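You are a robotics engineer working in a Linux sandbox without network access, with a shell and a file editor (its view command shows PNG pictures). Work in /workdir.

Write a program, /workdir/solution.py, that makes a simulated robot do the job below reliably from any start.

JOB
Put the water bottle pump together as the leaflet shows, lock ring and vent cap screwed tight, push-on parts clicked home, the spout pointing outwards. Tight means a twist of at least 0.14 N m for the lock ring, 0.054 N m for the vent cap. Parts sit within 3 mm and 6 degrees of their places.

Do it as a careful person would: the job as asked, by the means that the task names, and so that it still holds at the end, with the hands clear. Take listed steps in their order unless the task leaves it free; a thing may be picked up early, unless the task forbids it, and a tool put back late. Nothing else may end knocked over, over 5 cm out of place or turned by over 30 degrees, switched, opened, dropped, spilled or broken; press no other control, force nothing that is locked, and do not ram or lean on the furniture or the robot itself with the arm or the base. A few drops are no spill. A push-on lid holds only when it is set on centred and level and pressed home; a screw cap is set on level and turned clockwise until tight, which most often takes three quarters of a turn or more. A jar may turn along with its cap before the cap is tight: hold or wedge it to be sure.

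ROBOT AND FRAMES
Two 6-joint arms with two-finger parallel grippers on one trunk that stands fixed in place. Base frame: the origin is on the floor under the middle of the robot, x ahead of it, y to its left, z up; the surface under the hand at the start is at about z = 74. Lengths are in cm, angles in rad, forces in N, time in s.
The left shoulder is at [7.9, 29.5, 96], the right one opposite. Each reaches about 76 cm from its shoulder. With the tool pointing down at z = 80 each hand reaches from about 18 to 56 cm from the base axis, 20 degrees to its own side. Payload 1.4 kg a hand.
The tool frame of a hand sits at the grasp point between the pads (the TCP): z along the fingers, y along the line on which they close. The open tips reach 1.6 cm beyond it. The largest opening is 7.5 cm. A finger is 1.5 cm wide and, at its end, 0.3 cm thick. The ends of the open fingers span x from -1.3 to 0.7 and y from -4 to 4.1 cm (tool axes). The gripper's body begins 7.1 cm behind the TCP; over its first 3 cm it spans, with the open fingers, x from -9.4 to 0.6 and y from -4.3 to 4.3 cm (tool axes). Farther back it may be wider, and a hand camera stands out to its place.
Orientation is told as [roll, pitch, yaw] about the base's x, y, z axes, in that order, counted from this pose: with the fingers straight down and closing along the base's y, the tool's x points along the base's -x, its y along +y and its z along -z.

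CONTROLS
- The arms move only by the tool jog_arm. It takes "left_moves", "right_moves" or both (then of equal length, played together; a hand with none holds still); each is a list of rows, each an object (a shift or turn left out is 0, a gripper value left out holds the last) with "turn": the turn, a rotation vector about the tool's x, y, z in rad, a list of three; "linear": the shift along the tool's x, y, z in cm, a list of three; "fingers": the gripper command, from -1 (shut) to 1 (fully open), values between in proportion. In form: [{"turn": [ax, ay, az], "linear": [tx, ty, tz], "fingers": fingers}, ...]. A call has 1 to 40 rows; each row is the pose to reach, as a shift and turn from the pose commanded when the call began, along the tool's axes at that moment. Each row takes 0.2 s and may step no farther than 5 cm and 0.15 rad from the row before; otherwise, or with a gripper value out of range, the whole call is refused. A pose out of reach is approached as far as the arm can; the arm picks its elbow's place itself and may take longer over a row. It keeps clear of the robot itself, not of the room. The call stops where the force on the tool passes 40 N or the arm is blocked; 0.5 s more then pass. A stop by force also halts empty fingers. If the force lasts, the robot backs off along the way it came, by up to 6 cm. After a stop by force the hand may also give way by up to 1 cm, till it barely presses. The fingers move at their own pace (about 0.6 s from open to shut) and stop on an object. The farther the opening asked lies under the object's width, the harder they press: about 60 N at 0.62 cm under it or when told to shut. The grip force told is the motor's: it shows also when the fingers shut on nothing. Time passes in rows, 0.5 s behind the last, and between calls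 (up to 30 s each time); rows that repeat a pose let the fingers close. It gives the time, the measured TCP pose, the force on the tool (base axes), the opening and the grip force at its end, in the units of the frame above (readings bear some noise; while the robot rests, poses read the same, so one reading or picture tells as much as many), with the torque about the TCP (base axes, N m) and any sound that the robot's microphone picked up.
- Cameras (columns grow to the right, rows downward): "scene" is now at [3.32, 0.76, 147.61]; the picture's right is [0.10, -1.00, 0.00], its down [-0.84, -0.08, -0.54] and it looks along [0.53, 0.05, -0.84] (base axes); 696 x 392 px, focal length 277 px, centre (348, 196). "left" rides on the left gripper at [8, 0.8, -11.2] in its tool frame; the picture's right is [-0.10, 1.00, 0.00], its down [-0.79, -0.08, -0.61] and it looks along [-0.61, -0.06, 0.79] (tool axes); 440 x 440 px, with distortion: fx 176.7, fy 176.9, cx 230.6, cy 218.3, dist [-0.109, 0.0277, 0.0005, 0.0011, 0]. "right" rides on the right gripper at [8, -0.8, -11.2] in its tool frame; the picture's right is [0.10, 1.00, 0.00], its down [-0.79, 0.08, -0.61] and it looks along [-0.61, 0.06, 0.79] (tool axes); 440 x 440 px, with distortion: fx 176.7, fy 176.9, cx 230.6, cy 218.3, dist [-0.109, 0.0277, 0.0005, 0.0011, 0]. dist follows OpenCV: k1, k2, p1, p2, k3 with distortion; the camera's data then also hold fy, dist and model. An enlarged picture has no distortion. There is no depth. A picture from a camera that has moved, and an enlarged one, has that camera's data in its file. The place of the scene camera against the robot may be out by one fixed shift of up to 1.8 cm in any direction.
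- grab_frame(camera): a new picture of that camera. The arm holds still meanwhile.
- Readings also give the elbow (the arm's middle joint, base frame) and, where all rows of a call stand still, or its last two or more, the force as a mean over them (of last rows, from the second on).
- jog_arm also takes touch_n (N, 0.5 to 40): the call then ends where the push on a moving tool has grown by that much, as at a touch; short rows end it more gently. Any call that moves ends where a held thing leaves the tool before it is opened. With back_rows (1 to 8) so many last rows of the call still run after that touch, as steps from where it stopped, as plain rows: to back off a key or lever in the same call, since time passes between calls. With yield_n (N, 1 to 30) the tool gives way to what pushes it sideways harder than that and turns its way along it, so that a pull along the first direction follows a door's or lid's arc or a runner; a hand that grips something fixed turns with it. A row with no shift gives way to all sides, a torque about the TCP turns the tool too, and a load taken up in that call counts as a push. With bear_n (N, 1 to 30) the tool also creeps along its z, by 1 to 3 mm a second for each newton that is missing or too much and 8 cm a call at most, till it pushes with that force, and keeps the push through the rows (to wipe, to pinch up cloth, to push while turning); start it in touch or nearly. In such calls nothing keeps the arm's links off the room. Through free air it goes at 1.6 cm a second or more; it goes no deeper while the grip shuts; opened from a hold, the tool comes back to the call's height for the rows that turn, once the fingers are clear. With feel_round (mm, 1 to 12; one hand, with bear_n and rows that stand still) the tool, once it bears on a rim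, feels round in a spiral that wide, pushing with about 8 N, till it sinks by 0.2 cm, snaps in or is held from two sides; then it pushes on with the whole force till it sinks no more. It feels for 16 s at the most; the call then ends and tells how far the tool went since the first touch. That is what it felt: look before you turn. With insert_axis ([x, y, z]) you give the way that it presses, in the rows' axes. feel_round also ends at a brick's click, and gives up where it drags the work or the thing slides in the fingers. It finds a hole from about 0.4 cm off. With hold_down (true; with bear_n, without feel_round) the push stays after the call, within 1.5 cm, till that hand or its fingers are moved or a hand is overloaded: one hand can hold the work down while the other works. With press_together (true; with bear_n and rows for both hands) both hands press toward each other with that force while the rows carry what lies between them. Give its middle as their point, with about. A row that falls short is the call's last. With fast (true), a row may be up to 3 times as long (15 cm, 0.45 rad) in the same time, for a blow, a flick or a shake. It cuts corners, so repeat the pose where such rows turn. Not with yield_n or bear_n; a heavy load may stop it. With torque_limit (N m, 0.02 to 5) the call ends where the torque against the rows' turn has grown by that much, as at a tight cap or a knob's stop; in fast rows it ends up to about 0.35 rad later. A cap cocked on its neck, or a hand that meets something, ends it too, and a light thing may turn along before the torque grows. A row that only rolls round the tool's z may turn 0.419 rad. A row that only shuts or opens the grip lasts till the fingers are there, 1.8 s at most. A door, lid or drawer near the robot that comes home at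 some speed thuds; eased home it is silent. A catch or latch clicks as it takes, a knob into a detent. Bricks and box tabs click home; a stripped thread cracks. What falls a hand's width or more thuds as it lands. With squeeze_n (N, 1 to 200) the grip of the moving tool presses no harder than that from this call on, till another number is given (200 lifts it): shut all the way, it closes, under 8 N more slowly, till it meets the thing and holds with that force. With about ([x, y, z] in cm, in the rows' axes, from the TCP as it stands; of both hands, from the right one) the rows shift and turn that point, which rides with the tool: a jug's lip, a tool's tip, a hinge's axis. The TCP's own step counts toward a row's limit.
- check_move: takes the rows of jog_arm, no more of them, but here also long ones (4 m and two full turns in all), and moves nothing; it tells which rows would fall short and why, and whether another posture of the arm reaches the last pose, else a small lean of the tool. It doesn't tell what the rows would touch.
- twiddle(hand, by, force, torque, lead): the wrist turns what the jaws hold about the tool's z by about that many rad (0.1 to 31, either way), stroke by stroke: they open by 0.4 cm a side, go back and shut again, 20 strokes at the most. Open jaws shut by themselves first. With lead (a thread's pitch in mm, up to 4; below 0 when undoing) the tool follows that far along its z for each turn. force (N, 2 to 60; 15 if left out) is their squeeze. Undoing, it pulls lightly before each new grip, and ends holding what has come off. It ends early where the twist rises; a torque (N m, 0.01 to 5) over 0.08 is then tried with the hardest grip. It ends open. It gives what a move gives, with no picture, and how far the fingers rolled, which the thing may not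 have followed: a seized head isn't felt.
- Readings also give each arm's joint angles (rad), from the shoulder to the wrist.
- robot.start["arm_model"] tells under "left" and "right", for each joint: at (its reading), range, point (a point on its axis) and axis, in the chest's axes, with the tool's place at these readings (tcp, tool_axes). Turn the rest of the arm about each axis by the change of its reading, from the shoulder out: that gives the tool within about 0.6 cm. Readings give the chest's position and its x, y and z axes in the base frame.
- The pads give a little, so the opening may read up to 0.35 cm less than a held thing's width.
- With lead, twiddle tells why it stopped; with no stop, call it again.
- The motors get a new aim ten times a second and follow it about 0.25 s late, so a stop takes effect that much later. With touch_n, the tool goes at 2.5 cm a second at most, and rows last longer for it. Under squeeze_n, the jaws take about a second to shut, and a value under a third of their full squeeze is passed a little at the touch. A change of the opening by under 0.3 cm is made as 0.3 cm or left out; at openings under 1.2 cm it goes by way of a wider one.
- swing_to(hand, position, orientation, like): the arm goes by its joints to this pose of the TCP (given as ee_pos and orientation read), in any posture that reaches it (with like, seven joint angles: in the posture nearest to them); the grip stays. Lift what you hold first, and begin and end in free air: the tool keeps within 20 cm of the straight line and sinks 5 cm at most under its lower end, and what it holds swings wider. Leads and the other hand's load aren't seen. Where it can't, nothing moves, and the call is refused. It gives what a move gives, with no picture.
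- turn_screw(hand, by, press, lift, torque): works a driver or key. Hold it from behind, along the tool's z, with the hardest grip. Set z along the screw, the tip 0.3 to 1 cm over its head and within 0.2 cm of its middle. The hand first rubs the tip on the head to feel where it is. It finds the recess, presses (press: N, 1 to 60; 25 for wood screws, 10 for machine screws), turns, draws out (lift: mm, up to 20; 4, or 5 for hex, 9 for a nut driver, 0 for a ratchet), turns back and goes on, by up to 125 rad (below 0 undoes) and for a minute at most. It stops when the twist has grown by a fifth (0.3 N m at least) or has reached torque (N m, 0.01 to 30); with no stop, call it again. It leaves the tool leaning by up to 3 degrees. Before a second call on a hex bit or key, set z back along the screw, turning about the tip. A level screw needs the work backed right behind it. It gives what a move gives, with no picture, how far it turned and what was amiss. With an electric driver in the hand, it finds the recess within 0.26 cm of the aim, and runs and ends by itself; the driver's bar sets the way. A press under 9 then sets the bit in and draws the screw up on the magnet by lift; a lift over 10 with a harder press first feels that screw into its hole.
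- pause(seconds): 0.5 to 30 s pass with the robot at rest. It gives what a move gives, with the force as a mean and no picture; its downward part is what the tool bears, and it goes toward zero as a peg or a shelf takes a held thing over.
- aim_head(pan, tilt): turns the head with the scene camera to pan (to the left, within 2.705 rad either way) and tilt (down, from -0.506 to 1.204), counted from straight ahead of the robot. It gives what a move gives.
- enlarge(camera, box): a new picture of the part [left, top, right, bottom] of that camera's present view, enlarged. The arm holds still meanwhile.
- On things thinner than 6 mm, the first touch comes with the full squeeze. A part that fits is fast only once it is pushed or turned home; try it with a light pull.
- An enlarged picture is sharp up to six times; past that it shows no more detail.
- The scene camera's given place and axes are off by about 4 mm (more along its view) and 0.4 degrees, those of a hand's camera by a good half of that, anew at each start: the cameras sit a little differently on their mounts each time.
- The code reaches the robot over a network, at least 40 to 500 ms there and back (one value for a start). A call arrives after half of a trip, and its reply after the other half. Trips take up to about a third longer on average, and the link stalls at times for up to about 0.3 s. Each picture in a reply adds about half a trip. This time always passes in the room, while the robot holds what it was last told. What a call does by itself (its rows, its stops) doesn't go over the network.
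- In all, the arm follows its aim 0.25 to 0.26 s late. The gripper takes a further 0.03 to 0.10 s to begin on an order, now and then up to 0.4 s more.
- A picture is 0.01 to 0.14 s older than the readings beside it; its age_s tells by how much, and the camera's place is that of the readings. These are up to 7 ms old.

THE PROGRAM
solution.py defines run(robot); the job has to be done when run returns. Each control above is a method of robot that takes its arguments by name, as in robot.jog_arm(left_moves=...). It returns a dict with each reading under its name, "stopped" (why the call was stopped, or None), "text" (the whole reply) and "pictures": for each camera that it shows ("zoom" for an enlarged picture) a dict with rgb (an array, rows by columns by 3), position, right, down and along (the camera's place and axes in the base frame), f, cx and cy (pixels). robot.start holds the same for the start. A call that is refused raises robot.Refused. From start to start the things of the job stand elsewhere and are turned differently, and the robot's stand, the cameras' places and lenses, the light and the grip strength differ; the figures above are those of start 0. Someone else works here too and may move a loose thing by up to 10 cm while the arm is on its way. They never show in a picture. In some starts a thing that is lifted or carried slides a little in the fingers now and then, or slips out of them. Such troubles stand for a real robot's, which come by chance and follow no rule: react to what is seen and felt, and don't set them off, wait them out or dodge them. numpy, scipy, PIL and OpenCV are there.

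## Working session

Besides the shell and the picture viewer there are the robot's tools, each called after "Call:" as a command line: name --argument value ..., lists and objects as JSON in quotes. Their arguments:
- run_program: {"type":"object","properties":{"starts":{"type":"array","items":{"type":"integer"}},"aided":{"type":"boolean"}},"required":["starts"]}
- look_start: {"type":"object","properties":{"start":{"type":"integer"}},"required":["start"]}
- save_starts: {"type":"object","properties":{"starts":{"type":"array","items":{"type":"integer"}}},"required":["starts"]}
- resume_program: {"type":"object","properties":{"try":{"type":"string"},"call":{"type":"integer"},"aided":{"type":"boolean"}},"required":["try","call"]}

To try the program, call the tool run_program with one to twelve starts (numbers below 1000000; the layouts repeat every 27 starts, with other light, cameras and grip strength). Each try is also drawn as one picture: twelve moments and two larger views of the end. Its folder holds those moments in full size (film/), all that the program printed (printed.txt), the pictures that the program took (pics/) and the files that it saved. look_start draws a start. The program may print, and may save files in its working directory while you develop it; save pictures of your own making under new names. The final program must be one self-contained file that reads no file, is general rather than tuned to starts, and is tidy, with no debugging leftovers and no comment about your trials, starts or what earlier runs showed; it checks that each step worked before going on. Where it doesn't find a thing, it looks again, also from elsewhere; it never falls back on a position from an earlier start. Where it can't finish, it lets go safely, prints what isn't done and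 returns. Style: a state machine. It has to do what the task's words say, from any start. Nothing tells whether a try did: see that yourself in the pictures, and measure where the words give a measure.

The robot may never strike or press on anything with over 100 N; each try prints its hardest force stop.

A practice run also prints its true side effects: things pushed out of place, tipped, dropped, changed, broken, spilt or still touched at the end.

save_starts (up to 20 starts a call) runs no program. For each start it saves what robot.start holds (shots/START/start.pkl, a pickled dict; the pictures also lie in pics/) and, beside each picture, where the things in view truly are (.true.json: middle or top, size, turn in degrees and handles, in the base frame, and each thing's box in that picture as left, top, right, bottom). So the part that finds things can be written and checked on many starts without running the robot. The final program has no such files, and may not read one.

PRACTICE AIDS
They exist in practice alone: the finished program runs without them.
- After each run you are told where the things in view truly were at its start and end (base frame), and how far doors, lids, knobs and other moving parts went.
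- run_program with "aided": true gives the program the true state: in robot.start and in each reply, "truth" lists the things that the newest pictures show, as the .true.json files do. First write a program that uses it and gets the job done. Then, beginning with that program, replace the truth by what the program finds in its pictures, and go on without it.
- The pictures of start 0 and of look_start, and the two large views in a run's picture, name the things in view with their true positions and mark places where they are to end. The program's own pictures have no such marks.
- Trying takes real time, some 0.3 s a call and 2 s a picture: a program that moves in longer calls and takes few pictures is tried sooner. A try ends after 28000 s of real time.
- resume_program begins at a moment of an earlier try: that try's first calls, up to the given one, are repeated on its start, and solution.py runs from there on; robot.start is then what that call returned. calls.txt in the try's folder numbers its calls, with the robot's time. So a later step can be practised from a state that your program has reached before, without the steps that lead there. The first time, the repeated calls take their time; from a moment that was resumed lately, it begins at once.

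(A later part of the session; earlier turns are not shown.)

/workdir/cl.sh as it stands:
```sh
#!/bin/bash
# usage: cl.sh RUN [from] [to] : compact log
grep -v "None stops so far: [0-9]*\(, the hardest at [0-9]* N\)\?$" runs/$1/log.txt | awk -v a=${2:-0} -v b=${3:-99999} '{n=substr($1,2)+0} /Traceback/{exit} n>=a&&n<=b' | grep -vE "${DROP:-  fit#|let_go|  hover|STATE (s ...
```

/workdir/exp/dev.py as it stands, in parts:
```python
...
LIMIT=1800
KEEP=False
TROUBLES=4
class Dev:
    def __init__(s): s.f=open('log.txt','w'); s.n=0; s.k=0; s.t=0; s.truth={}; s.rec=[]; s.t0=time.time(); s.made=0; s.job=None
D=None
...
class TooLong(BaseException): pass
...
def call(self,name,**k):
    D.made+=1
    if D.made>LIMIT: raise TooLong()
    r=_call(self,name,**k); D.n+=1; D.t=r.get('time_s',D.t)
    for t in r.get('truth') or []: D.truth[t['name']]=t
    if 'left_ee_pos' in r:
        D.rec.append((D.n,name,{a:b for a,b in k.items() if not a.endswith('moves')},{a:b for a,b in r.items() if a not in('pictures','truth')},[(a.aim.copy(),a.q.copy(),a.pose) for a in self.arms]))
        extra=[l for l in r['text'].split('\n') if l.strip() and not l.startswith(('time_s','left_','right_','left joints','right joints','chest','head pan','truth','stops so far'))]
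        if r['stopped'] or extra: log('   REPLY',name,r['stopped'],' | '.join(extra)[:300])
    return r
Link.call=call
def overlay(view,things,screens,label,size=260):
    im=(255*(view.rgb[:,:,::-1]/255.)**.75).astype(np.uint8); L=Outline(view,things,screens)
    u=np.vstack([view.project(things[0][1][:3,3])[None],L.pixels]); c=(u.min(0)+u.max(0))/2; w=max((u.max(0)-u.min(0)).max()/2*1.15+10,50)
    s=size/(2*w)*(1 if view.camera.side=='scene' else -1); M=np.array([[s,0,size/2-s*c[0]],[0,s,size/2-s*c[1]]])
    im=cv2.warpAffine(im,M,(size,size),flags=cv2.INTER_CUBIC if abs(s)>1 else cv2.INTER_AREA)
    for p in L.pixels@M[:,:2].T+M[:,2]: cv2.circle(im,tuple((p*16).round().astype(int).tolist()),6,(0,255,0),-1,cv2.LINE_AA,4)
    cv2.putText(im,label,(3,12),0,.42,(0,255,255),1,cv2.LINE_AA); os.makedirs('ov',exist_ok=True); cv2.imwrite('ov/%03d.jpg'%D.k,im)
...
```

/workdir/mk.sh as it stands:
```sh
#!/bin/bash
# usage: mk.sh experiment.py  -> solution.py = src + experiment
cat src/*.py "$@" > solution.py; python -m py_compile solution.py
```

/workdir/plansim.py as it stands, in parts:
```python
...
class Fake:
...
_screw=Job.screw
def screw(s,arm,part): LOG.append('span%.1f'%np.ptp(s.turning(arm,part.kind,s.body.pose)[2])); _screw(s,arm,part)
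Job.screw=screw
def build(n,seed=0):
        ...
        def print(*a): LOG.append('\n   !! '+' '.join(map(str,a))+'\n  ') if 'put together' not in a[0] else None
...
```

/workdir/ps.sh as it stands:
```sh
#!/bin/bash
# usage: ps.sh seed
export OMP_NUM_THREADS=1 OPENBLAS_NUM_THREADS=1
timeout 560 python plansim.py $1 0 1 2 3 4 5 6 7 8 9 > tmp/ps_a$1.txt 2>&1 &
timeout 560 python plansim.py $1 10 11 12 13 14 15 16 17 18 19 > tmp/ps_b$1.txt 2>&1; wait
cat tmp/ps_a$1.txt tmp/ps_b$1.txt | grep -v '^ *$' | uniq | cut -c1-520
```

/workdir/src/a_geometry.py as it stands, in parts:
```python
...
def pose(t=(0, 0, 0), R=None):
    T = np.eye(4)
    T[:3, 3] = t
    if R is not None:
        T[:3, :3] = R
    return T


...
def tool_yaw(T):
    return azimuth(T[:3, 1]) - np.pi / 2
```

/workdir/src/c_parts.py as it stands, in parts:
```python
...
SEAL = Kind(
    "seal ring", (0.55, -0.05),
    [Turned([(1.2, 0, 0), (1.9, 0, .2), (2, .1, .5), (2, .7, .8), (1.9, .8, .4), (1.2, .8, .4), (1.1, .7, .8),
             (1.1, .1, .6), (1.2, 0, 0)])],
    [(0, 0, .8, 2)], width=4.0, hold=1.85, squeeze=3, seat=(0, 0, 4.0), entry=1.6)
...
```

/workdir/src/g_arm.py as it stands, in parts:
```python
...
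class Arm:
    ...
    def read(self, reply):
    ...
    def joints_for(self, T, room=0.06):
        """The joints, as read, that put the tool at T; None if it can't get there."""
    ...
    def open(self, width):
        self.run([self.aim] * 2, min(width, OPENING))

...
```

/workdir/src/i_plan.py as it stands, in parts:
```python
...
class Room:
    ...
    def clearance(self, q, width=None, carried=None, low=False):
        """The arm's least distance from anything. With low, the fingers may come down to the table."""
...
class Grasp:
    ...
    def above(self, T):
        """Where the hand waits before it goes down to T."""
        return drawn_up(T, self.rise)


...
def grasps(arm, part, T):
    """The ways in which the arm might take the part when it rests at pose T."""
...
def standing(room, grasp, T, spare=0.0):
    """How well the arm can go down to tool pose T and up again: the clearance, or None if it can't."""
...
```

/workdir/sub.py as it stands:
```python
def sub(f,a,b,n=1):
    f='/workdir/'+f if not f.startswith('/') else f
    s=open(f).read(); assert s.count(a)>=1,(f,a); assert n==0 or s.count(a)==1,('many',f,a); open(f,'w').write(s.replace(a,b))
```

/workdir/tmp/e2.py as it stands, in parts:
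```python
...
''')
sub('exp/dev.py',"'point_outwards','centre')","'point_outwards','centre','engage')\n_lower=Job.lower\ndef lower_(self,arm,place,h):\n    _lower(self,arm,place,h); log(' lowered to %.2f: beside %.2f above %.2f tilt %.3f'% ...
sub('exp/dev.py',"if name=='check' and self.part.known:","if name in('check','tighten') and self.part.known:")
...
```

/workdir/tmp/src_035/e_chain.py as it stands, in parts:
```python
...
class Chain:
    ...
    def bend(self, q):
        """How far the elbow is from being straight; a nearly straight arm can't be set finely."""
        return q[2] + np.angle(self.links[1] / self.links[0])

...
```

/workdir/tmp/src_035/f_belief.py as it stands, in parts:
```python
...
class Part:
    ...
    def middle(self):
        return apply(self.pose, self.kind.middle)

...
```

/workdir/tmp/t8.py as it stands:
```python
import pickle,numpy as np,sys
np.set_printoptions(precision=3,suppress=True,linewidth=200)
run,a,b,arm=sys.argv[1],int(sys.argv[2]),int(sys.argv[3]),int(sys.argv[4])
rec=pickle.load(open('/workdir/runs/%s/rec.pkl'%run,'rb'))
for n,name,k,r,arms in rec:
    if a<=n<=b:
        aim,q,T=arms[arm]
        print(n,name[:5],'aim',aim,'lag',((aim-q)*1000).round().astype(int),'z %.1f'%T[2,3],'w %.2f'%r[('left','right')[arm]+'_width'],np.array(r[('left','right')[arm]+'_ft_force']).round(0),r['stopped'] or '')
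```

```bash
cd /workdir && sed -i 's/; _screw(s,arm,part)$/; return _screw(s,arm,part)/' plansim.py && cat > pt.sh <<'E'
#!/bin/bash
# tail view of ps.sh: only what follows the Nth fitted part
./ps.sh $1 > /dev/null; cat tmp/ps_a$1.txt tmp/ps_b$1.txt | grep -v '^ *$' | uniq | awk -v n=${2:-6} -F'|' '/^[0-9]+ body/{split($1,a,": "); s=a[1]":"; for(i=n+1;i<=NF;i++) s=s $i "|"; print s; next}{print}' | cut -c1-330
E
chmod +x pt.sh; time ./pt.sh 0
```

```text
0 body(49,1) 13s DONE: body:R ->(37,-16,-72) pipe:R pipe:L ->(44,0,30) pipe:R | spout:R(0.5) spout:L ->(35,4,-131) spout:R | top:R ||
1 body(45,-16) 16s DONE: body:R ->(42,-18,-70) pipe:L pipe:R | spout:L(0.2) spout:R | top:R(0.4) ->(40,-36,34) top:R ||
2 body(59,0) 22s DONE: body:R ->(42,3,43) pipe:R(0.2) pipe:L | spout:L spout:R ->(39,-8,131) spout:L | top:L(0.8) ->(42,28,149) top:L ||
3 body(57,-11) 14s DONE: body:L ->(40,-4,-45) pipe:R(0.5) pipe:L ->(36,8,12) pipe:R | spout:R(0.7) spout:L ->(38,8,-168) spout:R | top:L(0.8) ->(48,-22,-21) top:R ||
4 body(49,1) 17s DONE: body:R ->(38,-4,-46) pipe:L ->(39,27,-105) pipe:L pipe:R | spout:R(0.7) spout:L ->(39,8,-131) spout:R | top:R(0.6) ->(40,-34,103) top:R ||
5 body(42,-12) 23s DONE: body:R ->(39,-12,-51) pipe:L(0.2) pipe:R | spout:L(0.2) spout:R | top:R ||
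6 body(52,-11) 24s DONE: body:R ->(40,-12,-51) pipe:L(0.7) pipe:R | spout:R(0.8) ->(40,15,-68) spout:L(0.2) spout:R | top:R ||
7 body(39,2) 24s DONE: body:L ->(38,2,45) pipe:R pipe:L | spout:R(0.2) spout:L | top:L ||
8 body(39,26) 19s DONE: body:L ->(42,8,46) pipe:L(0.5) ->(37,25,-109) pipe:L pipe:R ->(26,2,-10) pipe:L | spout:R(0.2) spout:L | top:R ->(28,-2,140) top:L ||
9 body(51,-16) 16s DONE: body:R ->(42,-8,-46) pipe:R(0.5) pipe:L ->(36,8,-21) pipe:R | spout:R spout:L ->(42,6,-134) spout:R(0.2) | top:R ||
10 body(34,-12) 19s DONE: body:R ->(38,-16,-72) pipe:L(0.5) pipe:R | spout:L(0.2) spout:R | top:R ||
11 body(34,-19) 19s DONE: body:R ->(40,-12,-51) pipe:L(0.2) pipe:R | spout:L(0.5) spout:R | top:R ||
12 body(37,-14) 20s DONE: body:R ->(42,-8,-46) pipe:R pipe:L ->(38,6,-36) pipe:R | spout:R(0.9) ->(37,19,-59) spout:L spout:R | top:R(0.4) ->(38,-36,62) top:R ||
13 body(35,4) 1s FAIL:
   !! fetch: no way to bring the seal ring
   !! Not done: seal ring, valve ball, valve cage, bellows, lock ring, vent cap, riser pipe, spout, press top
14 body(52,6) 22s DONE: body:R ->(37,3,46) pipe:L pipe:R ->(30,-4,-21) pipe:L | spout:R ->(34,-20,96) spout:R spout:L | top:L(0.6) ->(38,24,106) top:L ||
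15 body(53,1) 15s DONE: body:L ->(42,16,69) pipe:R(0.5) pipe:L | spout:R ->(40,-31,-80) spout:R(0.2) spout:L | top:R(0.8) ->(38,-6,-62) top:L ||
16 body(53,-15) 22s DONE: body:R ->(36,-3,-48) pipe:R pipe:L ->(36,8,-36) pipe:R | spout:R(0.7) spout:L ->(38,8,-168) spout:R | top:R ||
17 body(46,30) 25s DONE: body:L ->(40,-6,-46) pipe:L(0.5) pipe:R | spout:R ->(38,-35,70) spout:R(0.2) spout:L ->(36,6,-168) spout:R | top:R ||
18 body(55,5) 15s DONE: body:L ->(38,3,46) pipe:R pipe:L | spout:R(0.2) spout:L | top:L ||
19 body(51,0) 33s DONE: body:R ->(38,6,48) pipe:R(0.2) pipe:L | spout:R(0.5) ->(33,-16,-52) spout:R(0.2) spout:L | top:L ||
real	3m14.990s
user	6m25.569s
sys	0m0.466s
```

```bash
cd /workdir && cat > tmp/u4.py <<'E'
import sys; sys.argv=['x']; exec(open('/workdir/plansim.py').read().split("if __name__")[0])
for n in (13,7):
    J=build(n)
    print({k.name:p.middle[:2].round().tolist() for k,p in J.parts.items()}); print(J.sight.table.inward,J.sight.table.edge,J.sight.table.strangers)
J=build(13); p=J.parts[SEAL]
for arm in J.arms:
    room=J.room(arm,[p],True)
    for g in grasps(arm,p,p.pose):
        T=p.pose@g.tool; d,u=arm.joints_for(T,-1),arm.joints_for(g.above(T),-1)
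        if d is not None: print(arm.side,g.slant,'%.2f'%tool_yaw(T),d,'room %.2f'%arm.chain.room(d),'bend %.2f'%arm.chain.bend(d),u is not None and '%.2f'%arm.chain.room(u),'%.1f'%room.clearance(d,g.opening,low=True))
E
python tmp/u4.py
```

```text
{'seal ring': [76.0, 4.0], 'dish': [51.0, 4.0], 'valve ball': [51.0, 4.0], 'valve cage': [58.0, -13.0], 'lock ring': [42.0, -10.0], 'vent cap': [52.0, -4.0], 'press top': [52.0, -19.0], 'spout': [44.0, -26.0], 'bellows': [65.0, -3.0], 'pump body': [36.0, 5.0], 'riser pipe': [26.0, -20.0]}
[ 0.71 -0.71  0.  ] 15.25 [[ 13.39 -68.79   1.91  76.48]
 [ 33.25 -54.15   4.69  80.09]
 [ 59.53 -47.47   7.49  82.  ]
 [ 64.3  -19.9    2.52  77.28]
 [ 88.4  -78.38   8.5   82.  ]
 [ 93.19  -5.15   6.12  81.96]]
{'seal ring': [58.0, 17.0], 'dish': [54.0, 9.0], 'valve ball': [54.0, 9.0], 'valve cage': [65.0, 5.0], 'lock ring': [60.0, -0.0], 'vent cap': [53.0, -22.0], 'press top': [36.0, -11.0], 'spout': [25.0, -12.0], 'bellows': [48.0, -13.0], 'pump body': [39.0, 2.0], 'riser pipe': [35.0, -29.0]}
[ 0.71 -0.71  0.  ] 14.25 [[ 31.03 -60.05   8.5   82.  ]
 [ 33.76 -76.18   1.84  76.4 ]
 [ 96.41   0.14   4.41  79.74]]
```

View /workdir/shots/13/pics/000_scene.png

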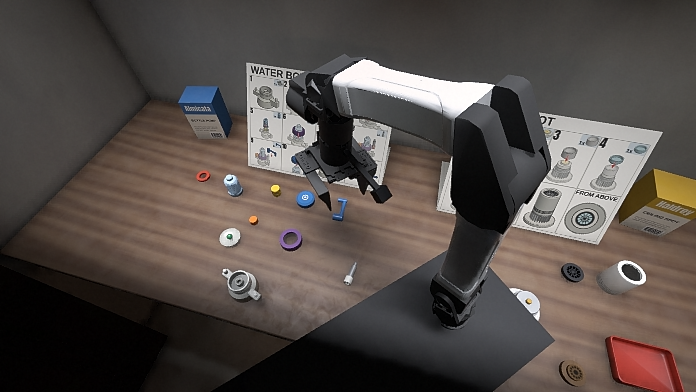

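```bash
cd /workdir && cat > tmp/e3.py <<'E'
from sub import sub
sub('exp/dev.py',"    if D.made>LIMIT: raise TooLong()\n","    if D.made>LIMIT or time.time()-D.t0>REAL: raise TooLong()\n")
sub('exp/dev.py',"KEEP=False\n","KEEP=False\nREAL=3300\n")
sub('exp/dev.py',"def overlay(","_standing=standing\ndef standing(*a):\n    if time.time()-D.t0>REAL: raise TooLong()\n    return _standing(*a)\ndef overlay(")
E
PYTHONPATH=. python tmp/e3.py && ./mk.sh exp/dev.py
```

```text
(no output)
```

Call:
run_program --starts '[8,9,10,11,12,14,15,16]'

```text
start 8: the program ran to its end; ended at 185 s after 124 calls; force stops 0; side effects: none; picture: runs/036_start8/film.png
truly, at the start (base frame, cm): pump body middle [39.8, 26.7, 76.9], turned -71.0 degrees; seal ring middle [21.6, 4.2, 74.4], turned 143.0 degrees; valve ball middle [32.0, 12.8, 75.2], turned -128.0 degrees; bellows middle [49.6, 3.3, 77.6], turned 66.0 degrees; valve cage middle [24.4, 19.5, 75.3], turned -167.0 degrees; lock ring middle [50.4, -7.4, 74.9], turned -119.0 degrees; vent cap middle [30.7, 3.5, 74.8], turned 175.0 degrees; riser pipe middle [20.3, 11.7, 74.8], turned -170.0 degrees; spout middle [38.9, -5.3, 74.8], turned 108.0 degrees; press top middle [26.4, -7.4, 75.0], turned 171.0 degrees; frosted lens middle [37.0, -42.0, 74.8], turned -90.0 degrees; new lamp disc middle [27.0, -45.0, 74.9], turned -90.0 degrees; reflector middle [45.0, -48.0, 75.2], turned -90.0 degrees; spot lamp base middle [34.0, -60.0, 76.9], turned -90.0 degrees; small dish middle [32.0, 12.8, 74.5], turned -128.0 degrees; pump carton middle [70.0, 38.0, 81.5], turned -76.0 degrees
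truly, at the end (base frame, cm): pump body middle [39.8, 26.7, 76.9], turned -71.0 degrees; seal ring middle [21.6, 4.2, 74.4], turned 143.0 degrees; valve ball middle [32.0, 12.8, 75.2], turned -128.0 degrees; bellows middle [49.6, 3.3, 77.6], turned 66.0 degrees; valve cage middle [24.4, 19.5, 75.3], turned -167.0 degrees; lock ring middle [50.4, -7.4, 74.9], turned -119.0 degrees; vent cap middle [30.7, 3.5, 74.8], turned 175.0 degrees; riser pipe middle [20.3, 11.7, 74.8], turned -170.0 degrees; spout middle [38.9, -5.3, 74.8], turned 108.0 degrees; press top middle [26.4, -7.4, 75.0], turned 171.0 degrees; small dish middle [32.0, 12.8, 74.5], turned -128.0 degrees; new lamp disc middle [27.0, -45.0, 74.9], turned -90.0 degrees; frosted lens middle [37.0, -42.0, 74.8], turned -90.0 degrees; reflector middle [45.0, -48.0, 75.2], turned -90.0 degrees; spot lamp base middle [34.0, -60.0, 76.9], turned -90.0 degrees; burnt lamp disc middle [23.0, -70.0, 74.9], turned -90.0 degrees
fetch: the seal ring is not where it was
fetch: the left arm fell short by 0.7 cm and 0.017 rad
fetch: the seal ring is not where it was
fetch: the left arm fell short by 0.4 cm and 0.017 rad
EXC py", line 2374, in work
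    state = state() if self.visits <= PATIENCE else self.give_up()
            ~~~~~^^
  File "solution.py", line 2633, in g
    if D.troubles.count(D.troubles[-1])>TROUBLES: raise TooLong()
                                                  ^^^^^^^^^^^^^^^
<run_path>.TooLong

start 9: the program ran to its end; ended at 2147 s after 1078 calls; force stops 0; side effects: none; picture: runs/036_start9/film.png
truly, at the start (base frame, cm): pump body middle [51.0, -16.8, 76.9], turned 178.0 degrees; seal ring middle [36.5, -7.1, 74.4], turned -153.0 degrees; valve ball middle [30.7, 1.5, 75.2], turned -74.0 degrees; bellows middle [48.6, -2.8, 77.6], turned -86.0 degrees; valve cage middle [60.0, 13.2, 75.3], turned 158.0 degrees; lock ring middle [46.9, 18.5, 74.9], turned -165.0 degrees; vent cap middle [38.3, 10.1, 74.8], turned 50.0 degrees; riser pipe middle [52.0, 4.1, 74.8], turned -98.0 degrees; spout middle [48.1, -27.0, 74.8], turned 73.0 degrees; press top middle [34.0, -21.5, 75.0], turned 21.0 degrees; small dish middle [30.7, 1.5, 74.5], turned -74.0 degrees; new lamp disc middle [37.0, -50.0, 74.9], turned -90.0 degrees; frosted lens middle [47.0, -47.0, 74.8], turned -90.0 degrees
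truly, at the end (base frame, cm): pump body middle [40.3, -8.1, 76.9], turned -44.0 degrees; seal ring middle [40.0, -8.0, 78.4], turned -44.0 degrees; valve ball middle [40.2, -8.0, 79.8], turned -54.0 degrees; bellows middle [40.1, -8.0, 82.4], turned 113.0 degrees; valve cage middle [40.2, -8.0, 80.1], turned 162.0 degrees; lock ring middle [40.2, -8.0, 79.3], turned -7.0 degrees; vent cap middle [36.7, -4.7, 78.0], turned -97.0 degrees; riser pipe middle [43.8, -11.5, 80.4], turned 152.0 degrees; spout middle [45.8, -13.5, 83.6], turned -44.0 degrees; press top middle [40.1, -8.0, 86.0], turned 23.0 degrees; new lamp disc middle [37.0, -50.0, 74.9], turned -90.0 degrees; frosted lens middle [47.0, -47.0, 74.8], turned -90.0 degrees; spot lamp base middle [44.0, -65.0, 76.9], turned -90.0 degrees; reflector middle [55.0, -53.0, 75.2], turned -90.0 degrees
check: the seal ring is not where it was
The pump is put together.

start 10: the program ran to its end; ended at 1905 s after 1009 calls; force stops 0; side effects: none; picture: runs/036_start10/film.png
truly, at the start (base frame, cm): pump body middle [34.4, -12.7, 76.9], turned -22.0 degrees; seal ring middle [45.8, 27.4, 74.4], turned -65.0 degrees; valve ball middle [47.0, 14.4, 75.2], turned -57.0 degrees; bellows middle [35.8, 28.9, 77.6], turned -20.0 degrees; valve cage middle [60.9, 5.8, 75.3], turned -142.0 degrees; lock ring middle [44.3, -1.2, 74.9], turned -113.0 degrees; vent cap middle [28.2, 1.6, 74.8], turned 110.0 degrees; riser pipe middle [55.2, -0.9, 74.8], turned 23.0 degrees; spout middle [32.7, -3.4, 74.8], turned 1.0 degrees; press top middle [53.6, -17.5, 75.0], turned 115.0 degrees; small dish middle [47.0, 14.4, 74.5], turned -57.0 degrees
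truly, at the end (base frame, cm): pump body middle [38.9, -16.5, 76.9], turned -73.0 degrees; seal ring middle [38.9, -16.3, 78.4], turned -74.0 degrees; valve ball middle [38.8, -16.3, 79.8], turned -118.0 degrees; bellows middle [38.9, -16.3, 82.4], turned -162.0 degrees; valve cage middle [38.8, -16.3, 80.1], turned -125.0 degrees; lock ring middle [38.8, -16.3, 79.3], turned 119.0 degrees; vent cap middle [37.5, -11.7, 78.0], turned -128.0 degrees; riser pipe middle [40.3, -21.1, 80.4], turned 146.0 degrees; spout middle [41.1, -23.8, 83.6], turned -73.0 degrees; press top middle [38.9, -16.3, 86.0], turned -122.0 degrees; new lamp disc middle [37.0, -50.0, 74.9], turned -90.0 degrees; frosted lens middle [47.0, -47.0, 74.8], turned -90.0 degrees; reflector middle [55.0, -53.0, 75.2], turned -90.0 degrees; spot lamp base middle [44.0, -65.0, 76.9], turned -90.0 degrees; small dish middle [47.0, 14.4, 74.5], turned -57.0 degrees
fetch: the seal ring is not where it was
The pump is put together.

start 11: the program ran to its end; ended at 1758 s after 893 calls; force stops 1, the hardest at 40 N; side effects: none; picture: runs/036_start11/film.png
truly, at the start (base frame, cm): pump body middle [35.1, -19.1, 76.9], turned -2.0 degrees; seal ring middle [33.9, -1.0, 74.4], turned -80.0 degrees; valve ball middle [43.4, 17.7, 75.2], turned -104.0 degrees; bellows middle [26.9, 23.3, 77.6], turned -164.0 degrees; valve cage middle [45.8, 32.9, 75.3], turned -126.0 degrees; lock ring middle [47.4, -1.5, 74.9], turned -177.0 degrees; vent cap middle [34.7, 11.7, 74.8], turned -118.0 degrees; riser pipe middle [26.8, 2.3, 74.8], turned 31.0 degrees; spout middle [25.3, 13.5, 74.8], turned 76.0 degrees; press top middle [42.9, 7.3, 75.0], turned 42.0 degrees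; small dish middle [43.4, 17.7, 74.5], turned -104.0 degrees; leaflet middle [65.3, -3.1, 87.3], turned -99.0 degrees
truly, at the end (base frame, cm): pump body middle [36.0, -8.1, 76.9], turned -53.0 degrees; seal ring middle [35.8, -7.9, 78.4], turned -99.0 degrees; valve ball middle [35.9, -8.0, 79.8], turned 146.0 degrees; bellows middle [35.9, -8.0, 82.4], turned -46.0 degrees; valve cage middle [35.9, -8.0, 80.1], turned -178.0 degrees; lock ring middle [35.9, -8.0, 79.3], turned -60.0 degrees; vent cap middle [33.0, -4.1, 78.0], turned 70.0 degrees; riser pipe middle [38.9, -12.0, 80.4], turned 155.0 degrees; spout middle [40.6, -14.2, 83.6], turned -52.0 degrees; press top middle [35.9, -8.0, 86.0], turned -175.0 degrees; new lamp disc middle [32.0, -50.0, 74.9], turned -90.0 degrees; frosted lens middle [42.0, -47.0, 74.8], turned -90.0 degrees; reflector middle [50.0, -53.0, 75.2], turned -90.0 degrees; spot lamp base middle [39.0, -65.0, 76.9], turned -90.0 degrees; small dish middle [43.3, 17.6, 74.5], turned -103.0 degrees
check: the seal ring is not where it was
fetch: the left arm stopped in row 3 (left hand): the force on the tool passed its limit at 40 N (the readings are from after the stop); the commanded pose is now the measured one
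The pump is put together.

start 12: the program ran to its end; ended at 2088 s after 1147 calls; force stops 2, the hardest at 40 N; side effects: pump body on the floor; pump seal on the floor; pump ball on the floor; pump cage on the floor; pump bellows on the floor; pump ring on the floor; picture: runs/036_start12/film.png
truly, at the start (base frame, cm): pump body middle [37.3, -14.7, 76.9], turned -75.0 degrees; seal ring middle [57.2, 0.2, 74.4], turned -11.0 degrees; valve ball middle [50.7, 13.4, 75.2], turned -86.0 degrees; bellows middle [49.7, -10.5, 77.6], turned -171.0 degrees; valve cage middle [58.7, 12.8, 75.3], turned 100.0 degrees; lock ring middle [46.2, 24.3, 74.9], turned -33.0 degrees; vent cap middle [50.1, 2.5, 74.8], turned -27.0 degrees; riser pipe middle [54.0, -31.9, 74.8], turned -108.0 degrees; spout middle [64.9, -7.4, 74.8], turned -121.0 degrees; press top middle [58.6, -17.0, 75.0], turned 104.0 degrees; small dish middle [50.7, 13.4, 74.5], turned -86.0 degrees
truly, at the end (base frame, cm): pump body middle [56.7, -4.3, 3.1], turned -98.0 degrees; seal ring middle [58.2, -4.3, 2.9], turned 106.0 degrees; valve ball middle [60.1, -4.5, 2.7], turned 88.0 degrees; bellows middle [62.2, -5.1, 2.7], turned -99.0 degrees; valve cage middle [59.9, -4.6, 2.9], turned 81.0 degrees; lock ring middle [59.1, -4.5, 2.9], turned -105.0 degrees; vent cap middle [58.4, 0.4, 3.9], turned 16.0 degrees; riser pipe middle [59.5, -9.5, 2.0], turned 87.0 degrees; press top middle [40.9, -6.3, 75.0], turned 178.0 degrees; new lamp disc middle [42.0, -55.0, 74.9], turned -90.0 degrees; frosted lens middle [52.0, -52.0, 74.8], turned -90.0 degrees; reflector middle [60.0, -58.0, 75.2], turned -90.0 degrees; small dish middle [51.0, 13.1, 74.5], turned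 -85.0 degrees; spot lamp base middle [49.0, -70.0, 76.9], turned -90.0 degrees
advance: the right arm stopped in row 1 (right hand): the force on the tool passed its limit at 40 N (the readings are from after the stop); the commanded pose is now the measured one
fetch: the press top is not where it was
fetch: the press top is not where it was
fetch: the left arm stopped in row 9 (left hand): the force on the tool passed its limit at 40 N (the readings are from after the stop); the commanded pose is now the measured one
EXC py", line 2374, in work
    state = state() if self.visits <= PATIENCE else self.give_up()
            ~~~~~^^
  File "solution.py", line 2633, in g
    if D.troubles.count(D.troubles[-1])>TROUBLES: raise TooLong()
                                                  ^^^^^^^^^^^^^^^
<run_path>.TooLong

start 14: the program ran to its end; ended at 2133 s after 1183 calls; force stops 1, the hardest at 40 N; side effects: none; picture: runs/036_start14/film.png
truly, at the start (base frame, cm): pump body middle [52.6, 6.4, 76.9], turned 2.0 degrees; seal ring middle [40.5, 40.9, 74.4], turned 90.0 degrees; valve ball middle [49.6, 16.5, 75.2], turned -97.0 degrees; bellows middle [61.0, 24.8, 77.6], turned 180.0 degrees; valve cage middle [35.3, 3.9, 75.3], turned -173.0 degrees; lock ring middle [38.9, 11.8, 74.9], turned 85.0 degrees; vent cap middle [54.4, -19.0, 74.8], turned 155.0 degrees; riser pipe middle [50.2, 24.1, 74.8], turned -167.0 degrees; spout middle [39.4, -9.8, 74.8], turned -171.0 degrees; press top middle [53.7, -3.1, 75.0], turned 117.0 degrees; new lamp disc middle [37.0, -40.0, 74.9], turned -90.0 degrees; frosted lens middle [47.0, -37.0, 74.8], turned -90.0 degrees; small dish middle [49.6, 16.5, 74.5], turned -97.0 degrees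; reflector middle [55.0, -43.0, 75.2], turned -90.0 degrees
truly, at the end (base frame, cm): pump body middle [37.6, 4.0, 76.9], turned 37.0 degrees; seal ring middle [37.4, 3.9, 78.4], turned -7.0 degrees; valve ball middle [37.4, 3.9, 79.8], turned 125.0 degrees; bellows middle [37.5, 3.9, 82.4], turned 36.0 degrees; valve cage middle [37.4, 3.9, 80.1], turned 179.0 degrees; lock ring middle [37.4, 3.9, 79.3], turned 99.0 degrees; vent cap middle [33.6, 1.0, 78.0], turned 132.0 degrees; riser pipe middle [41.4, 6.9, 80.4], turned -170.0 degrees; spout middle [43.7, 8.7, 83.6], turned 37.0 degrees; press top middle [37.5, 3.9, 86.0], turned 111.0 degrees; new lamp disc middle [37.0, -40.0, 74.9], turned -90.0 degrees; frosted lens middle [47.0, -37.0, 74.8], turned -90.0 degrees; spot lamp base middle [44.0, -55.0, 76.9], turned -90.0 degrees; reflector middle [55.0, -43.0, 75.2], turned -90.0 degrees; burnt lamp disc middle [33.0, -65.0, 74.9], turned -90.0 degrees; small dish middle [49.7, 16.5, 74.5], turned -97.0 degrees
fetch: the left arm stopped in row 1 (left hand): the force on the tool passed its limit at 40 N (the readings are from after the stop); the commanded pose is now the measured one
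The pump is put together.

start 15: the program ran to its end; ended at 1687 s after 962 calls; force stops 0; side effects: none; picture: runs/036_start15/film.png
truly, at the start (base frame, cm): pump body middle [53.4, 1.0, 76.9], turned -14.0 degrees; seal ring middle [43.9, -17.9, 74.4], turned -130.0 degrees; valve ball middle [40.7, 2.5, 75.2], turned -95.0 degrees; bellows middle [60.2, 14.3, 77.6], turned -150.0 degrees; valve cage middle [55.8, 20.5, 75.3], turned -128.0 degrees; lock ring middle [40.3, 16.7, 74.9], turned 149.0 degrees; vent cap middle [39.3, -8.9, 74.8], turned 117.0 degrees; riser pipe middle [62.8, -16.4, 74.8], turned -161.0 degrees; spout middle [47.9, -25.8, 74.8], turned 179.0 degrees; press top middle [65.9, -4.6, 75.0], turned -162.0 degrees; small dish middle [40.7, 2.5, 74.5], turned -95.0 degrees; new lamp disc middle [42.0, -50.0, 74.9], turned -90.0 degrees; frosted lens middle [52.0, -47.0, 74.8], turned -90.0 degrees
truly, at the end (base frame, cm): pump body middle [42.1, 16.3, 76.9], turned 57.0 degrees; seal ring middle [42.1, 16.1, 78.4], turned 61.0 degrees; valve ball middle [42.0, 16.2, 79.8], turned 88.0 degrees; bellows middle [42.0, 16.2, 82.4], turned 67.0 degrees; valve cage middle [42.0, 16.2, 80.1], turned -87.0 degrees; lock ring middle [42.0, 16.2, 79.3], turned -43.0 degrees; vent cap middle [39.4, 12.2, 78.0], turned -83.0 degrees; riser pipe middle [44.8, 20.3, 80.4], turned -122.0 degrees; spout middle [46.3, 22.7, 83.6], turned 56.0 degrees; press top middle [42.0, 16.2, 86.0], turned -151.0 degrees; new lamp disc middle [42.0, -50.0, 74.9], turned -90.0 degrees; frosted lens middle [52.0, -47.0, 74.8], turned -90.0 degrees; spot lamp base middle [49.0, -65.0, 76.9], turned -90.0 degrees; reflector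 middle [60.0, -53.0, 75.2], turned -90.0 degrees
fetch: the seal ring is not where it was
The pump is put together.

start 16: the program ran to its end; ended at 2145 s after 1233 calls; force stops 0; side effects: none; picture: runs/036_start16/film.png
truly, at the start (base frame, cm): pump body middle [53.7, -15.4, 76.9], turned -4.0 degrees; seal ring middle [39.1, 6.3, 74.4], turned -142.0 degrees; valve ball middle [48.2, 5.5, 75.2], turned -120.0 degrees; bellows middle [55.1, 17.7, 77.6], turned -163.0 degrees; valve cage middle [32.9, 0.8, 75.3], turned 96.0 degrees; lock ring middle [42.3, -8.5, 74.9], turned -27.0 degrees; vent cap middle [33.4, -12.0, 74.8], turned 6.0 degrees; riser pipe middle [43.1, -34.9, 74.8], turned 131.0 degrees; spout middle [41.3, -19.6, 74.8], turned 70.0 degrees; press top middle [59.0, -28.1, 75.0], turned -83.0 degrees; small dish middle [48.2, 5.5, 74.5], turned -120.0 degrees; frosted lens middle [47.0, -52.0, 74.8], turned -90.0 degrees; new lamp disc middle [37.0, -55.0, 74.9], turned -90.0 degrees
truly, at the end (base frame, cm): pump body middle [37.7, -5.4, 76.9], turned -40.0 degrees; seal ring middle [37.6, -5.2, 78.4], turned 98.0 degrees; valve ball middle [37.6, -5.3, 79.8], turned -177.0 degrees; bellows middle [37.6, -5.2, 82.4], turned 145.0 degrees; valve cage middle [37.6, -5.3, 80.1], turned -21.0 degrees; lock ring middle [37.6, -5.3, 79.3], turned 105.0 degrees; vent cap middle [33.9, -2.2, 78.0], turned 62.0 degrees; riser pipe middle [41.4, -8.5, 80.4], turned -172.0 degrees; spout middle [43.6, -10.3, 83.6], turned -39.0 degrees; press top middle [37.6, -5.2, 86.0], turned 17.0 degrees; new lamp disc middle [37.0, -55.0, 74.9], turned -90.0 degrees; frosted lens middle [47.0, -52.0, 74.8], turned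 -90.0 degrees; reflector middle [55.0, -58.0, 75.2], turned -90.0 degrees; spot lamp base middle [44.0, -70.0, 76.9], turned -90.0 degrees
fit: the vent cap doesn't go onto its peg
The pump is put together.
```

View /workdir/runs/036_start16/film.png

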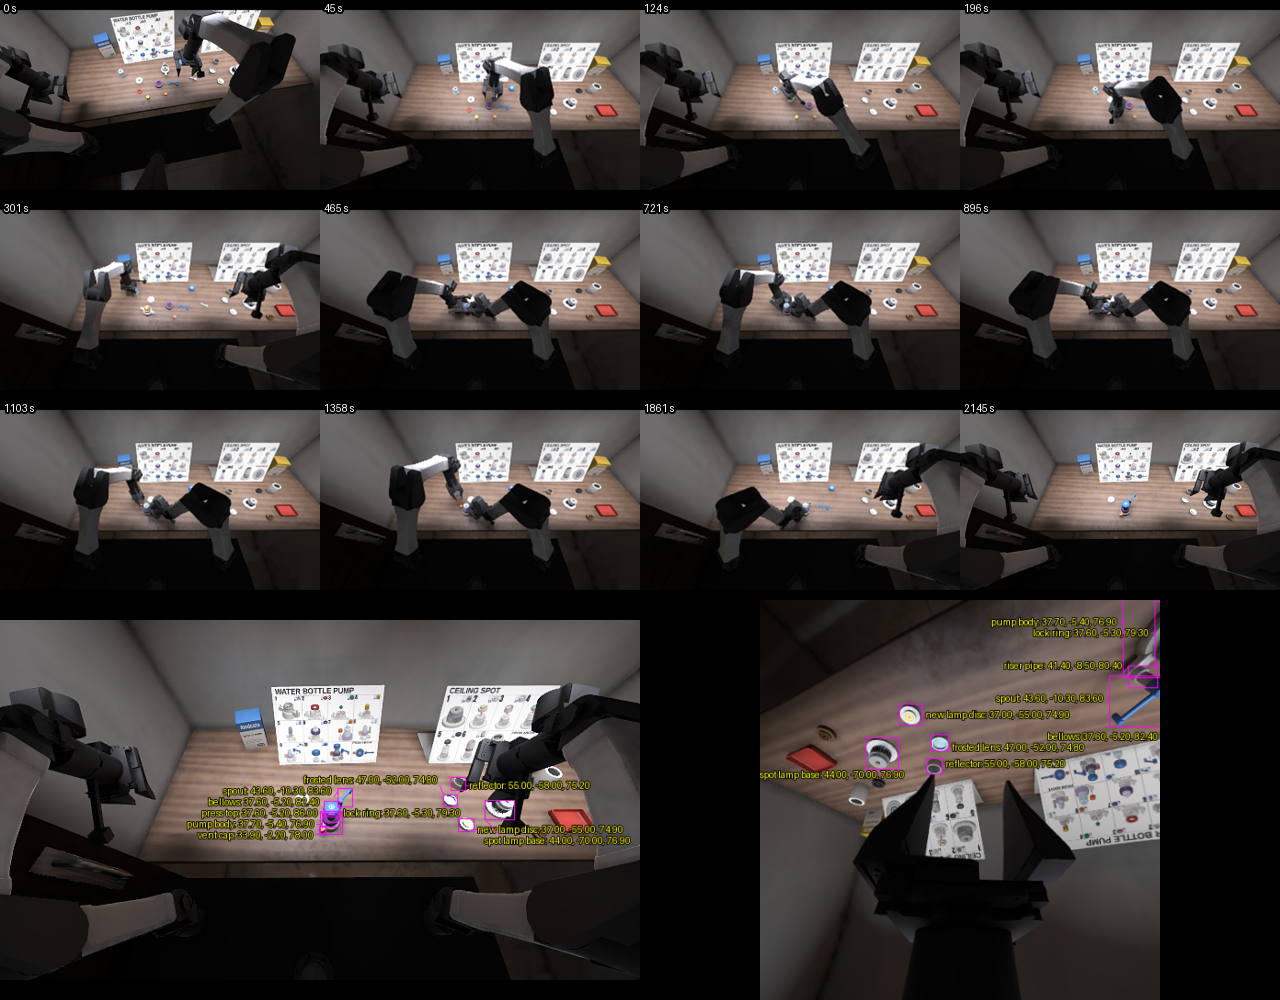

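```bash
cd /workdir; for k in 8 9 10 11 12 14 15 16; do tail -1 runs/036_start$k/log.txt; done; grep -n "STATE fit spout" runs/036_start12/log.txt; DROP='  hover|  fit#.* s |station' W=190 ./cl.sh 036_start12 985 1147
```

```text
[124 184] real 92 s
[1078 2147] real 1602 s
[1009 1905] real 1399 s
[893 1758] real 1286 s
[1147 2088] real 1498 s
[1183 2133] real 1479 s
[962 1686] real 1211 s
[1233 2145] real 1728 s
689:[971 1789] STATE fit spout real 1332
988 fit#332 l pump body 0.57 302 [-0.14 -0.11 -0.12] [ 0.3  0.6 -0.4]
989 fit#333 l spout 0.75 237 [-0.09 -0.   -0.06] [ 0.   0.1 -0.1]
992 descend [-0.12  0.01  0.02  0.09  0.15 -0.11] F [-2.  1.  1. -3.  5. -1.]
993 lowered to 0.45: beside 0.07 above 0.48 tilt 0.010 F [-3.  2.  2.]
994 push left 
997 REPLY jog_arm None heard: snap
998 pushed: beside 0.16 above -0.03 tilt 0.011
998 leave left
999 STATE check spout
1000 fit#336 l pump body 0.58 368 [-0.01 -0.03 -0.04] [0.2 0.7 0.9]
1001 fit#337 l spout 0.73 286 [-0.11 -0.11 -0.01] [-1.4 -0.7 -0.3]
1003 fit#338 l pump body 0.54 433 [-0.18  0.06 -0.11] [ 0.3  0.8 -0.3]
1004 fit#339 l spout 0.77 292 [-0.06 -0.02 -0.1 ] [-0.1  0.3 -0. ]
1004 inspect left spout -> True
1004 off seat 0.06 0.01 0.018 clicked True
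1004 STATE advance spout
1005 let_go
1006 REPLY jog_arm stopped in row 1 (right hand): the force on the tool passed its limit at 40 N ();  stopped in row 1 (right hand): the force on the tool passed its limit at 40 N (the readi
1006 TROUBLE Blocked('the right arm stopped in row 1 (right hand): the force on the tool passed its limit at 40 N (); ') run < open < let_go < advance
1006 STATE recover press top
1007 let_go
1009 STATE survey press top
1013 STATE fetch press top
1013 move press top  
1013 take press top right 0.40
1015 fit#343 r press top 0.76 429 [-0.05 -0.08  0.15] [ 0.3 -0.4  1.9]
1020 fit#344 r press top 0.70 613 [-0.07 -0.1   0.05] [ 0.2 -0.1  0.2]
1022 descend [-0.14  0.13 -0.33 -0.29  0.33  0.88] F [-8. -2.  3.  9. 13. -2.]
1024 put_down right 
1026 fit#345 r press top 0.70 553 [0.26 0.11 0.12] [ 0.4 -0.2  0. ]
1032 descend [ 0.17  0.12  0.15 -0.13 -0.49  0.29] F [-4. -3. 11.  0. 18.  3.]
1034 STATE survey press top
1039 STATE fetch press top
1039 take press top left 0.00
1041 fit#349 l press top 0.76 447 [-0.12 -0.13  0.15] [ 0.1 -0.1  0. ]
1050 fit#350 l press top 0.72 636 [-0.24 -0.25  0.15] [ 0.  -0.2  0.1]
1058 descend [-3.41 -0.89 -0.17  0.26  0.66 -3.56] F [ 2. -1.  4.  9.  4. -9.]
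1059 TROUBLE Lost('the press top is not where it was') take < pick < bring < fetch
1059 STATE recover press top
1061 let_go
1062 STATE survey press top
1066 STATE fetch press top
1066 take press top left 0.00
1068 fit#354 l press top 0.76 450 [-0.09 -0.28  0.12] [-0.2 -0.2  0. ]
1077 fit#355 l press top 0.73 643 [-0.19 -0.01  0.08] [-0.1 -0.2  0. ]
1085 descend [-2.97 -0.53 -0.27  1.35  1.68 -2.61] F [  6.  -1.   5. -12.   4.   4.]
1086 TROUBLE Lost('the press top is not where it was') take < pick < bring < fetch
1086 STATE recover press top
1088 let_go
1090 STATE survey press top
1094 search press top     -> True
1094 STATE fetch press top
1094 take press top left 0.20
1096 fit#360 l press top 0.75 417 [-0.13 -0.34  0.07] [ 0.3 -0.4  1.9]
1097 REPLY jog_arm None heard: thud, thud
1098 REPLY jog_arm stopped in row 9 (left hand): the force on the tool passed its limit at 40 N ();  stopped in row 9 (left hand): the force on the tool passed its limit at 40 N (the reading
1098 TROUBLE Blocked('the left arm stopped in row 9 (left hand): the force on the tool passed its limit at 40 N (); ') run < set_joints < hover < hover_ < reach < take < pick < bring < fetch
1098 STATE recover press top
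1099 let_go
1101 STATE survey press top
1108 search pump body   -> False
1108 seek pump body
1114 search pump body   -> False
1117 search pump body   -> False
1120 search pump body   -> False
1123 search pump body   -> False
1130 search pump body   -> False
1136 search pump body   -> False
1143 search pump body   -> False
1146 search pump body   -> False
1147 TROUBLE Setback('the pump body is nowhere to be seen') survey
```

```bash
cd /workdir && python tmp/t8.py 036_start12 1004 1009 1; python tmp/t8.py 036_start12 1040 1045 0;  for k in 11 14; do n=$(grep "REPLY.*stopped" runs/036_start$k/log.txt | head -1 | sed 's/^\[\([0-9]*\).*/\1/'); DROP='  fit#.* s |station' W=200 ./cl.sh 036_start$k $((n-14)) $((n+1)); python tmp/t8.py 036_start$k $((n-4)) $((n+2)) 0; done
```

```text
1005 jog_a aim [ 0.822  0.732  2.239 -0.311  1.571  0.068] lag [  0 101  40 149  -3  -2] z 75.3 w 1.95 [-3. -4. 19.] 
1006 jog_a aim [ 0.822  0.732  2.239 -0.311  1.571  0.068] lag [  0 108  41 156  -3  -2] z 75.7 w 3.39 [ 3. -1. -1.] stopped in row 1 (right hand): the force on the tool passed its limit at 40 N (the readings are from after the stop); the commanded pose is now the measured one
1007 jog_a aim [0.843 0.043 2.283 0.012 1.6   0.09 ] lag [  9 -37  -4  28  19  12] z 88.6 w 2.34 [ 3.  0. -4.] 
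1008 swing aim [ 0.835  0.08   2.286 -0.016  1.581  0.078] lag [  0  -1   1 -12  -1  -1] z 88.4 w 2.34 [ 0. -0. -0.] 
1009 jog_a aim [-0.357 -0.179  1.739  1.225  1.551 -0.015] lag [  2 -19 -20  27 -15  -6] z 103.2 w 2.34 [ 1.  2. -4.] 
1040 jog_a aim [0.772 1.136 0.855 1.164 1.606 1.13 ] lag [-30  56 -54 -14  47  13] z 79.9 w 6.98 [-8.  9.  1.] 
1042 jog_a aim [0.754 1.165 0.895 1.093 1.605 1.128] lag [-40  60 -62 -13  45   7] z 77.4 w 6.98 [-10.   9.   2.] 
1043 jog_a aim [0.77  1.134 0.951 1.045 1.596 1.129] lag [-27  30 -30   2  37   1] z 76.8 w 6.98 [ 6. -4.  0.] 
1044 jog_a aim [0.764 1.125 0.975 1.029 1.61  1.128] lag [-28  71 -50   9  37   3] z 78.1 w 6.98 [0. 1. 3.] 
1045 jog_a aim [0.762 1.172 0.937 1.082 1.616 1.119] lag [-30  57 -40   2  36   2] z 76.4 w 6.98 [ 3. -2.  1.] 
275 hover l 2 calls; miss [ 0.14  0.07 -0.15] [-0.3 -0.1  0.4] up 23 lag [ 3 13  5 -5 10  4]
276 fit#148 l bellows 0.57 723 [ 0.6  -0.42  0.14] [-0.4 -0.2 -3. ]
277 hover l 1 calls; miss [ 0.04 -0.04 -0.04] [-0.   0.5 -1.8] up 27 lag [ 6  6  3 -7 13 11]
278 descend [-0.21 -0.03 -0.12  0.07  0.02  1.8 ] F [ -1.   2.   5. -10.   0.  -6.]
280 put_down left 
282 fit#149 l bellows 0.62 638 [ 0.06  0.   -0.03] [0.3 0.3 0.1]
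284 hover l 1 calls; miss [0.14 0.19 0.02] [ 0.3  0.2 -0. ] up 30 lag [  3  29 -19   3  11   6]
287 descend [ 0.02 -0.45  0.38 -0.77 -0.64  0.05] F [-8. 12.  4.  5.  0. -2.]
289 REPLY jog_arm stopped in row 3 (left hand): the force on the tool passed its limit at 40 N ();  stopped in row 3 (left hand): the force on the tool passed its limit at 40 N (the readings are from 
289 TROUBLE Blocked('the left arm stopped in row 3 (left hand): the force on the tool passed its limit at 40 N (); ') run < follow < slide_to < lift < put_down < move < bring < fetch
289 STATE recover bellows
290 let_go
285 jog_a aim [ 0.959  1.36   0.631  0.48   1.134 -0.471] lag [  2  35 -17  11  10   4] z 78.0 w 3.60 [-4.  7.  4.] 
286 jog_a aim [ 0.959  1.369  0.631  0.48   1.134 -0.471] lag [  2  42 -14  10  10   5] z 78.0 w 3.60 [-7. 10.  4.] 
287 jog_a aim [ 0.959  1.378  0.631  0.48   1.134 -0.471] lag [ 3 42  2  4 10  6] z 78.0 w 3.60 [-8. 12.  4.] 
288 jog_a aim [ 0.959  1.378  0.631  0.48   1.134 -0.471] lag [ 3 33  2  5 12  6] z 77.4 w 5.39 [-2.  4.  4.] 
289 jog_a aim [ 0.919  1.062  0.883  0.527  1.082 -0.519] lag [ -36 -280  215   59  -41  -40] z 76.0 w 5.39 [-2.  1.  0.] stopped in row 3 (left hand): the force on the tool passed its limit at 40 N (the readings are from after the stop); the commanded pose is now the measured one
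290 jog_a aim [ 0.914  1.037  0.927  0.545  1.084 -0.523] lag [ -6 -40  16  31 -18 -13] z 83.0 w 5.39 [  9. -12.  -1.] 
291 swing aim [ 0.921  1.077  0.911  0.514  1.102 -0.51 ] lag [-1  1 -5 -2  0  0] z 82.9 w 5.39 [ 1. -2. -0.] 
727 hover l 1 calls; miss [ 0.03 -0.12 -0.03] [-0.5 -0.5  0. ] up 22 lag [ 7  9  5 -4  8 -6]
728 fit#249 l riser pipe 0.65 313 [ 0.11 -0.01  0.16] [-0.7 -0.4  0. ]
729 hover l 1 calls; miss [-0.02 -0.12 -0.01] [-0.5 -0.1  0. ] up 31 lag [ 9 29 -7  1  9 -6]
731 descend [-0.06  0.14 -0.09  0.77  0.3  -0.  ] F [-8.  1.  3. -6.  2.  3.]
733 put_down left 
735 fit#250 l riser pipe 0.78 280 [ 0.4  -0.02  0.16] [-0.7  0.3 -0.7]
737 hover l 1 calls; miss [ 0.22  0.02 -0.14] [-0.3 -0.2 -0. ] up 28 lag [  5  17  11 -10   9   7]
739 descend [-0.23 -0.02  0.08  0.41 -0.05 -0.2 ] F [-1. -0.  8.  8.  4. -6.]
740 REPLY jog_arm stopped in row 1 (left hand): the force on the tool passed its limit at 40 N ();  stopped in row 1 (left hand): the force on the tool passed its limit at 40 N (the readings are from 
740 TROUBLE Blocked('the left arm stopped in row 1 (left hand): the force on the tool passed its limit at 40 N (); ') run < open < release < put_down < move < bring < fetch
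740 STATE recover riser pipe
741 let_go
736 jog_a aim [ 0.4    0.503  2.172  0.515  1.588 -1.627] lag [  6  18  14 -31  19  10] z 76.7 w 1.79 [1. 1. 4.] 
737 jog_a aim [ 0.398  0.503  2.172  0.482  1.58  -1.63 ] lag [  5  17  11 -10   9   7] z 76.7 w 1.79 [1. 0. 2.] 
738 jog_a aim [ 0.397  0.544  2.172  0.483  1.58  -1.63 ] lag [ 6 38  6 -7 10  9] z 76.0 w 1.79 [-1.  0.  7.] 
739 jog_a aim [ 0.397  0.555  2.172  0.483  1.58  -1.63 ] lag [ 2 42  5 -1  6  8] z 75.8 w 1.82 [-1. -0.  8.] 
740 jog_a aim [ 0.397  0.555  2.172  0.483  1.58  -1.63 ] lag [ 3 28  6  0  7  8] z 75.4 w 3.59 [-1. -2.  2.] stopped in row 1 (left hand): the force on the tool passed its limit at 40 N (the readings are from after the stop); the commanded pose is now the measured one
741 jog_a aim [ 0.406  0.373  2.115  0.672  1.575 -1.619] lag [  3 -24 -20  26   0   5] z 79.7 w 3.61 [ 0.  2. -4.] 
```

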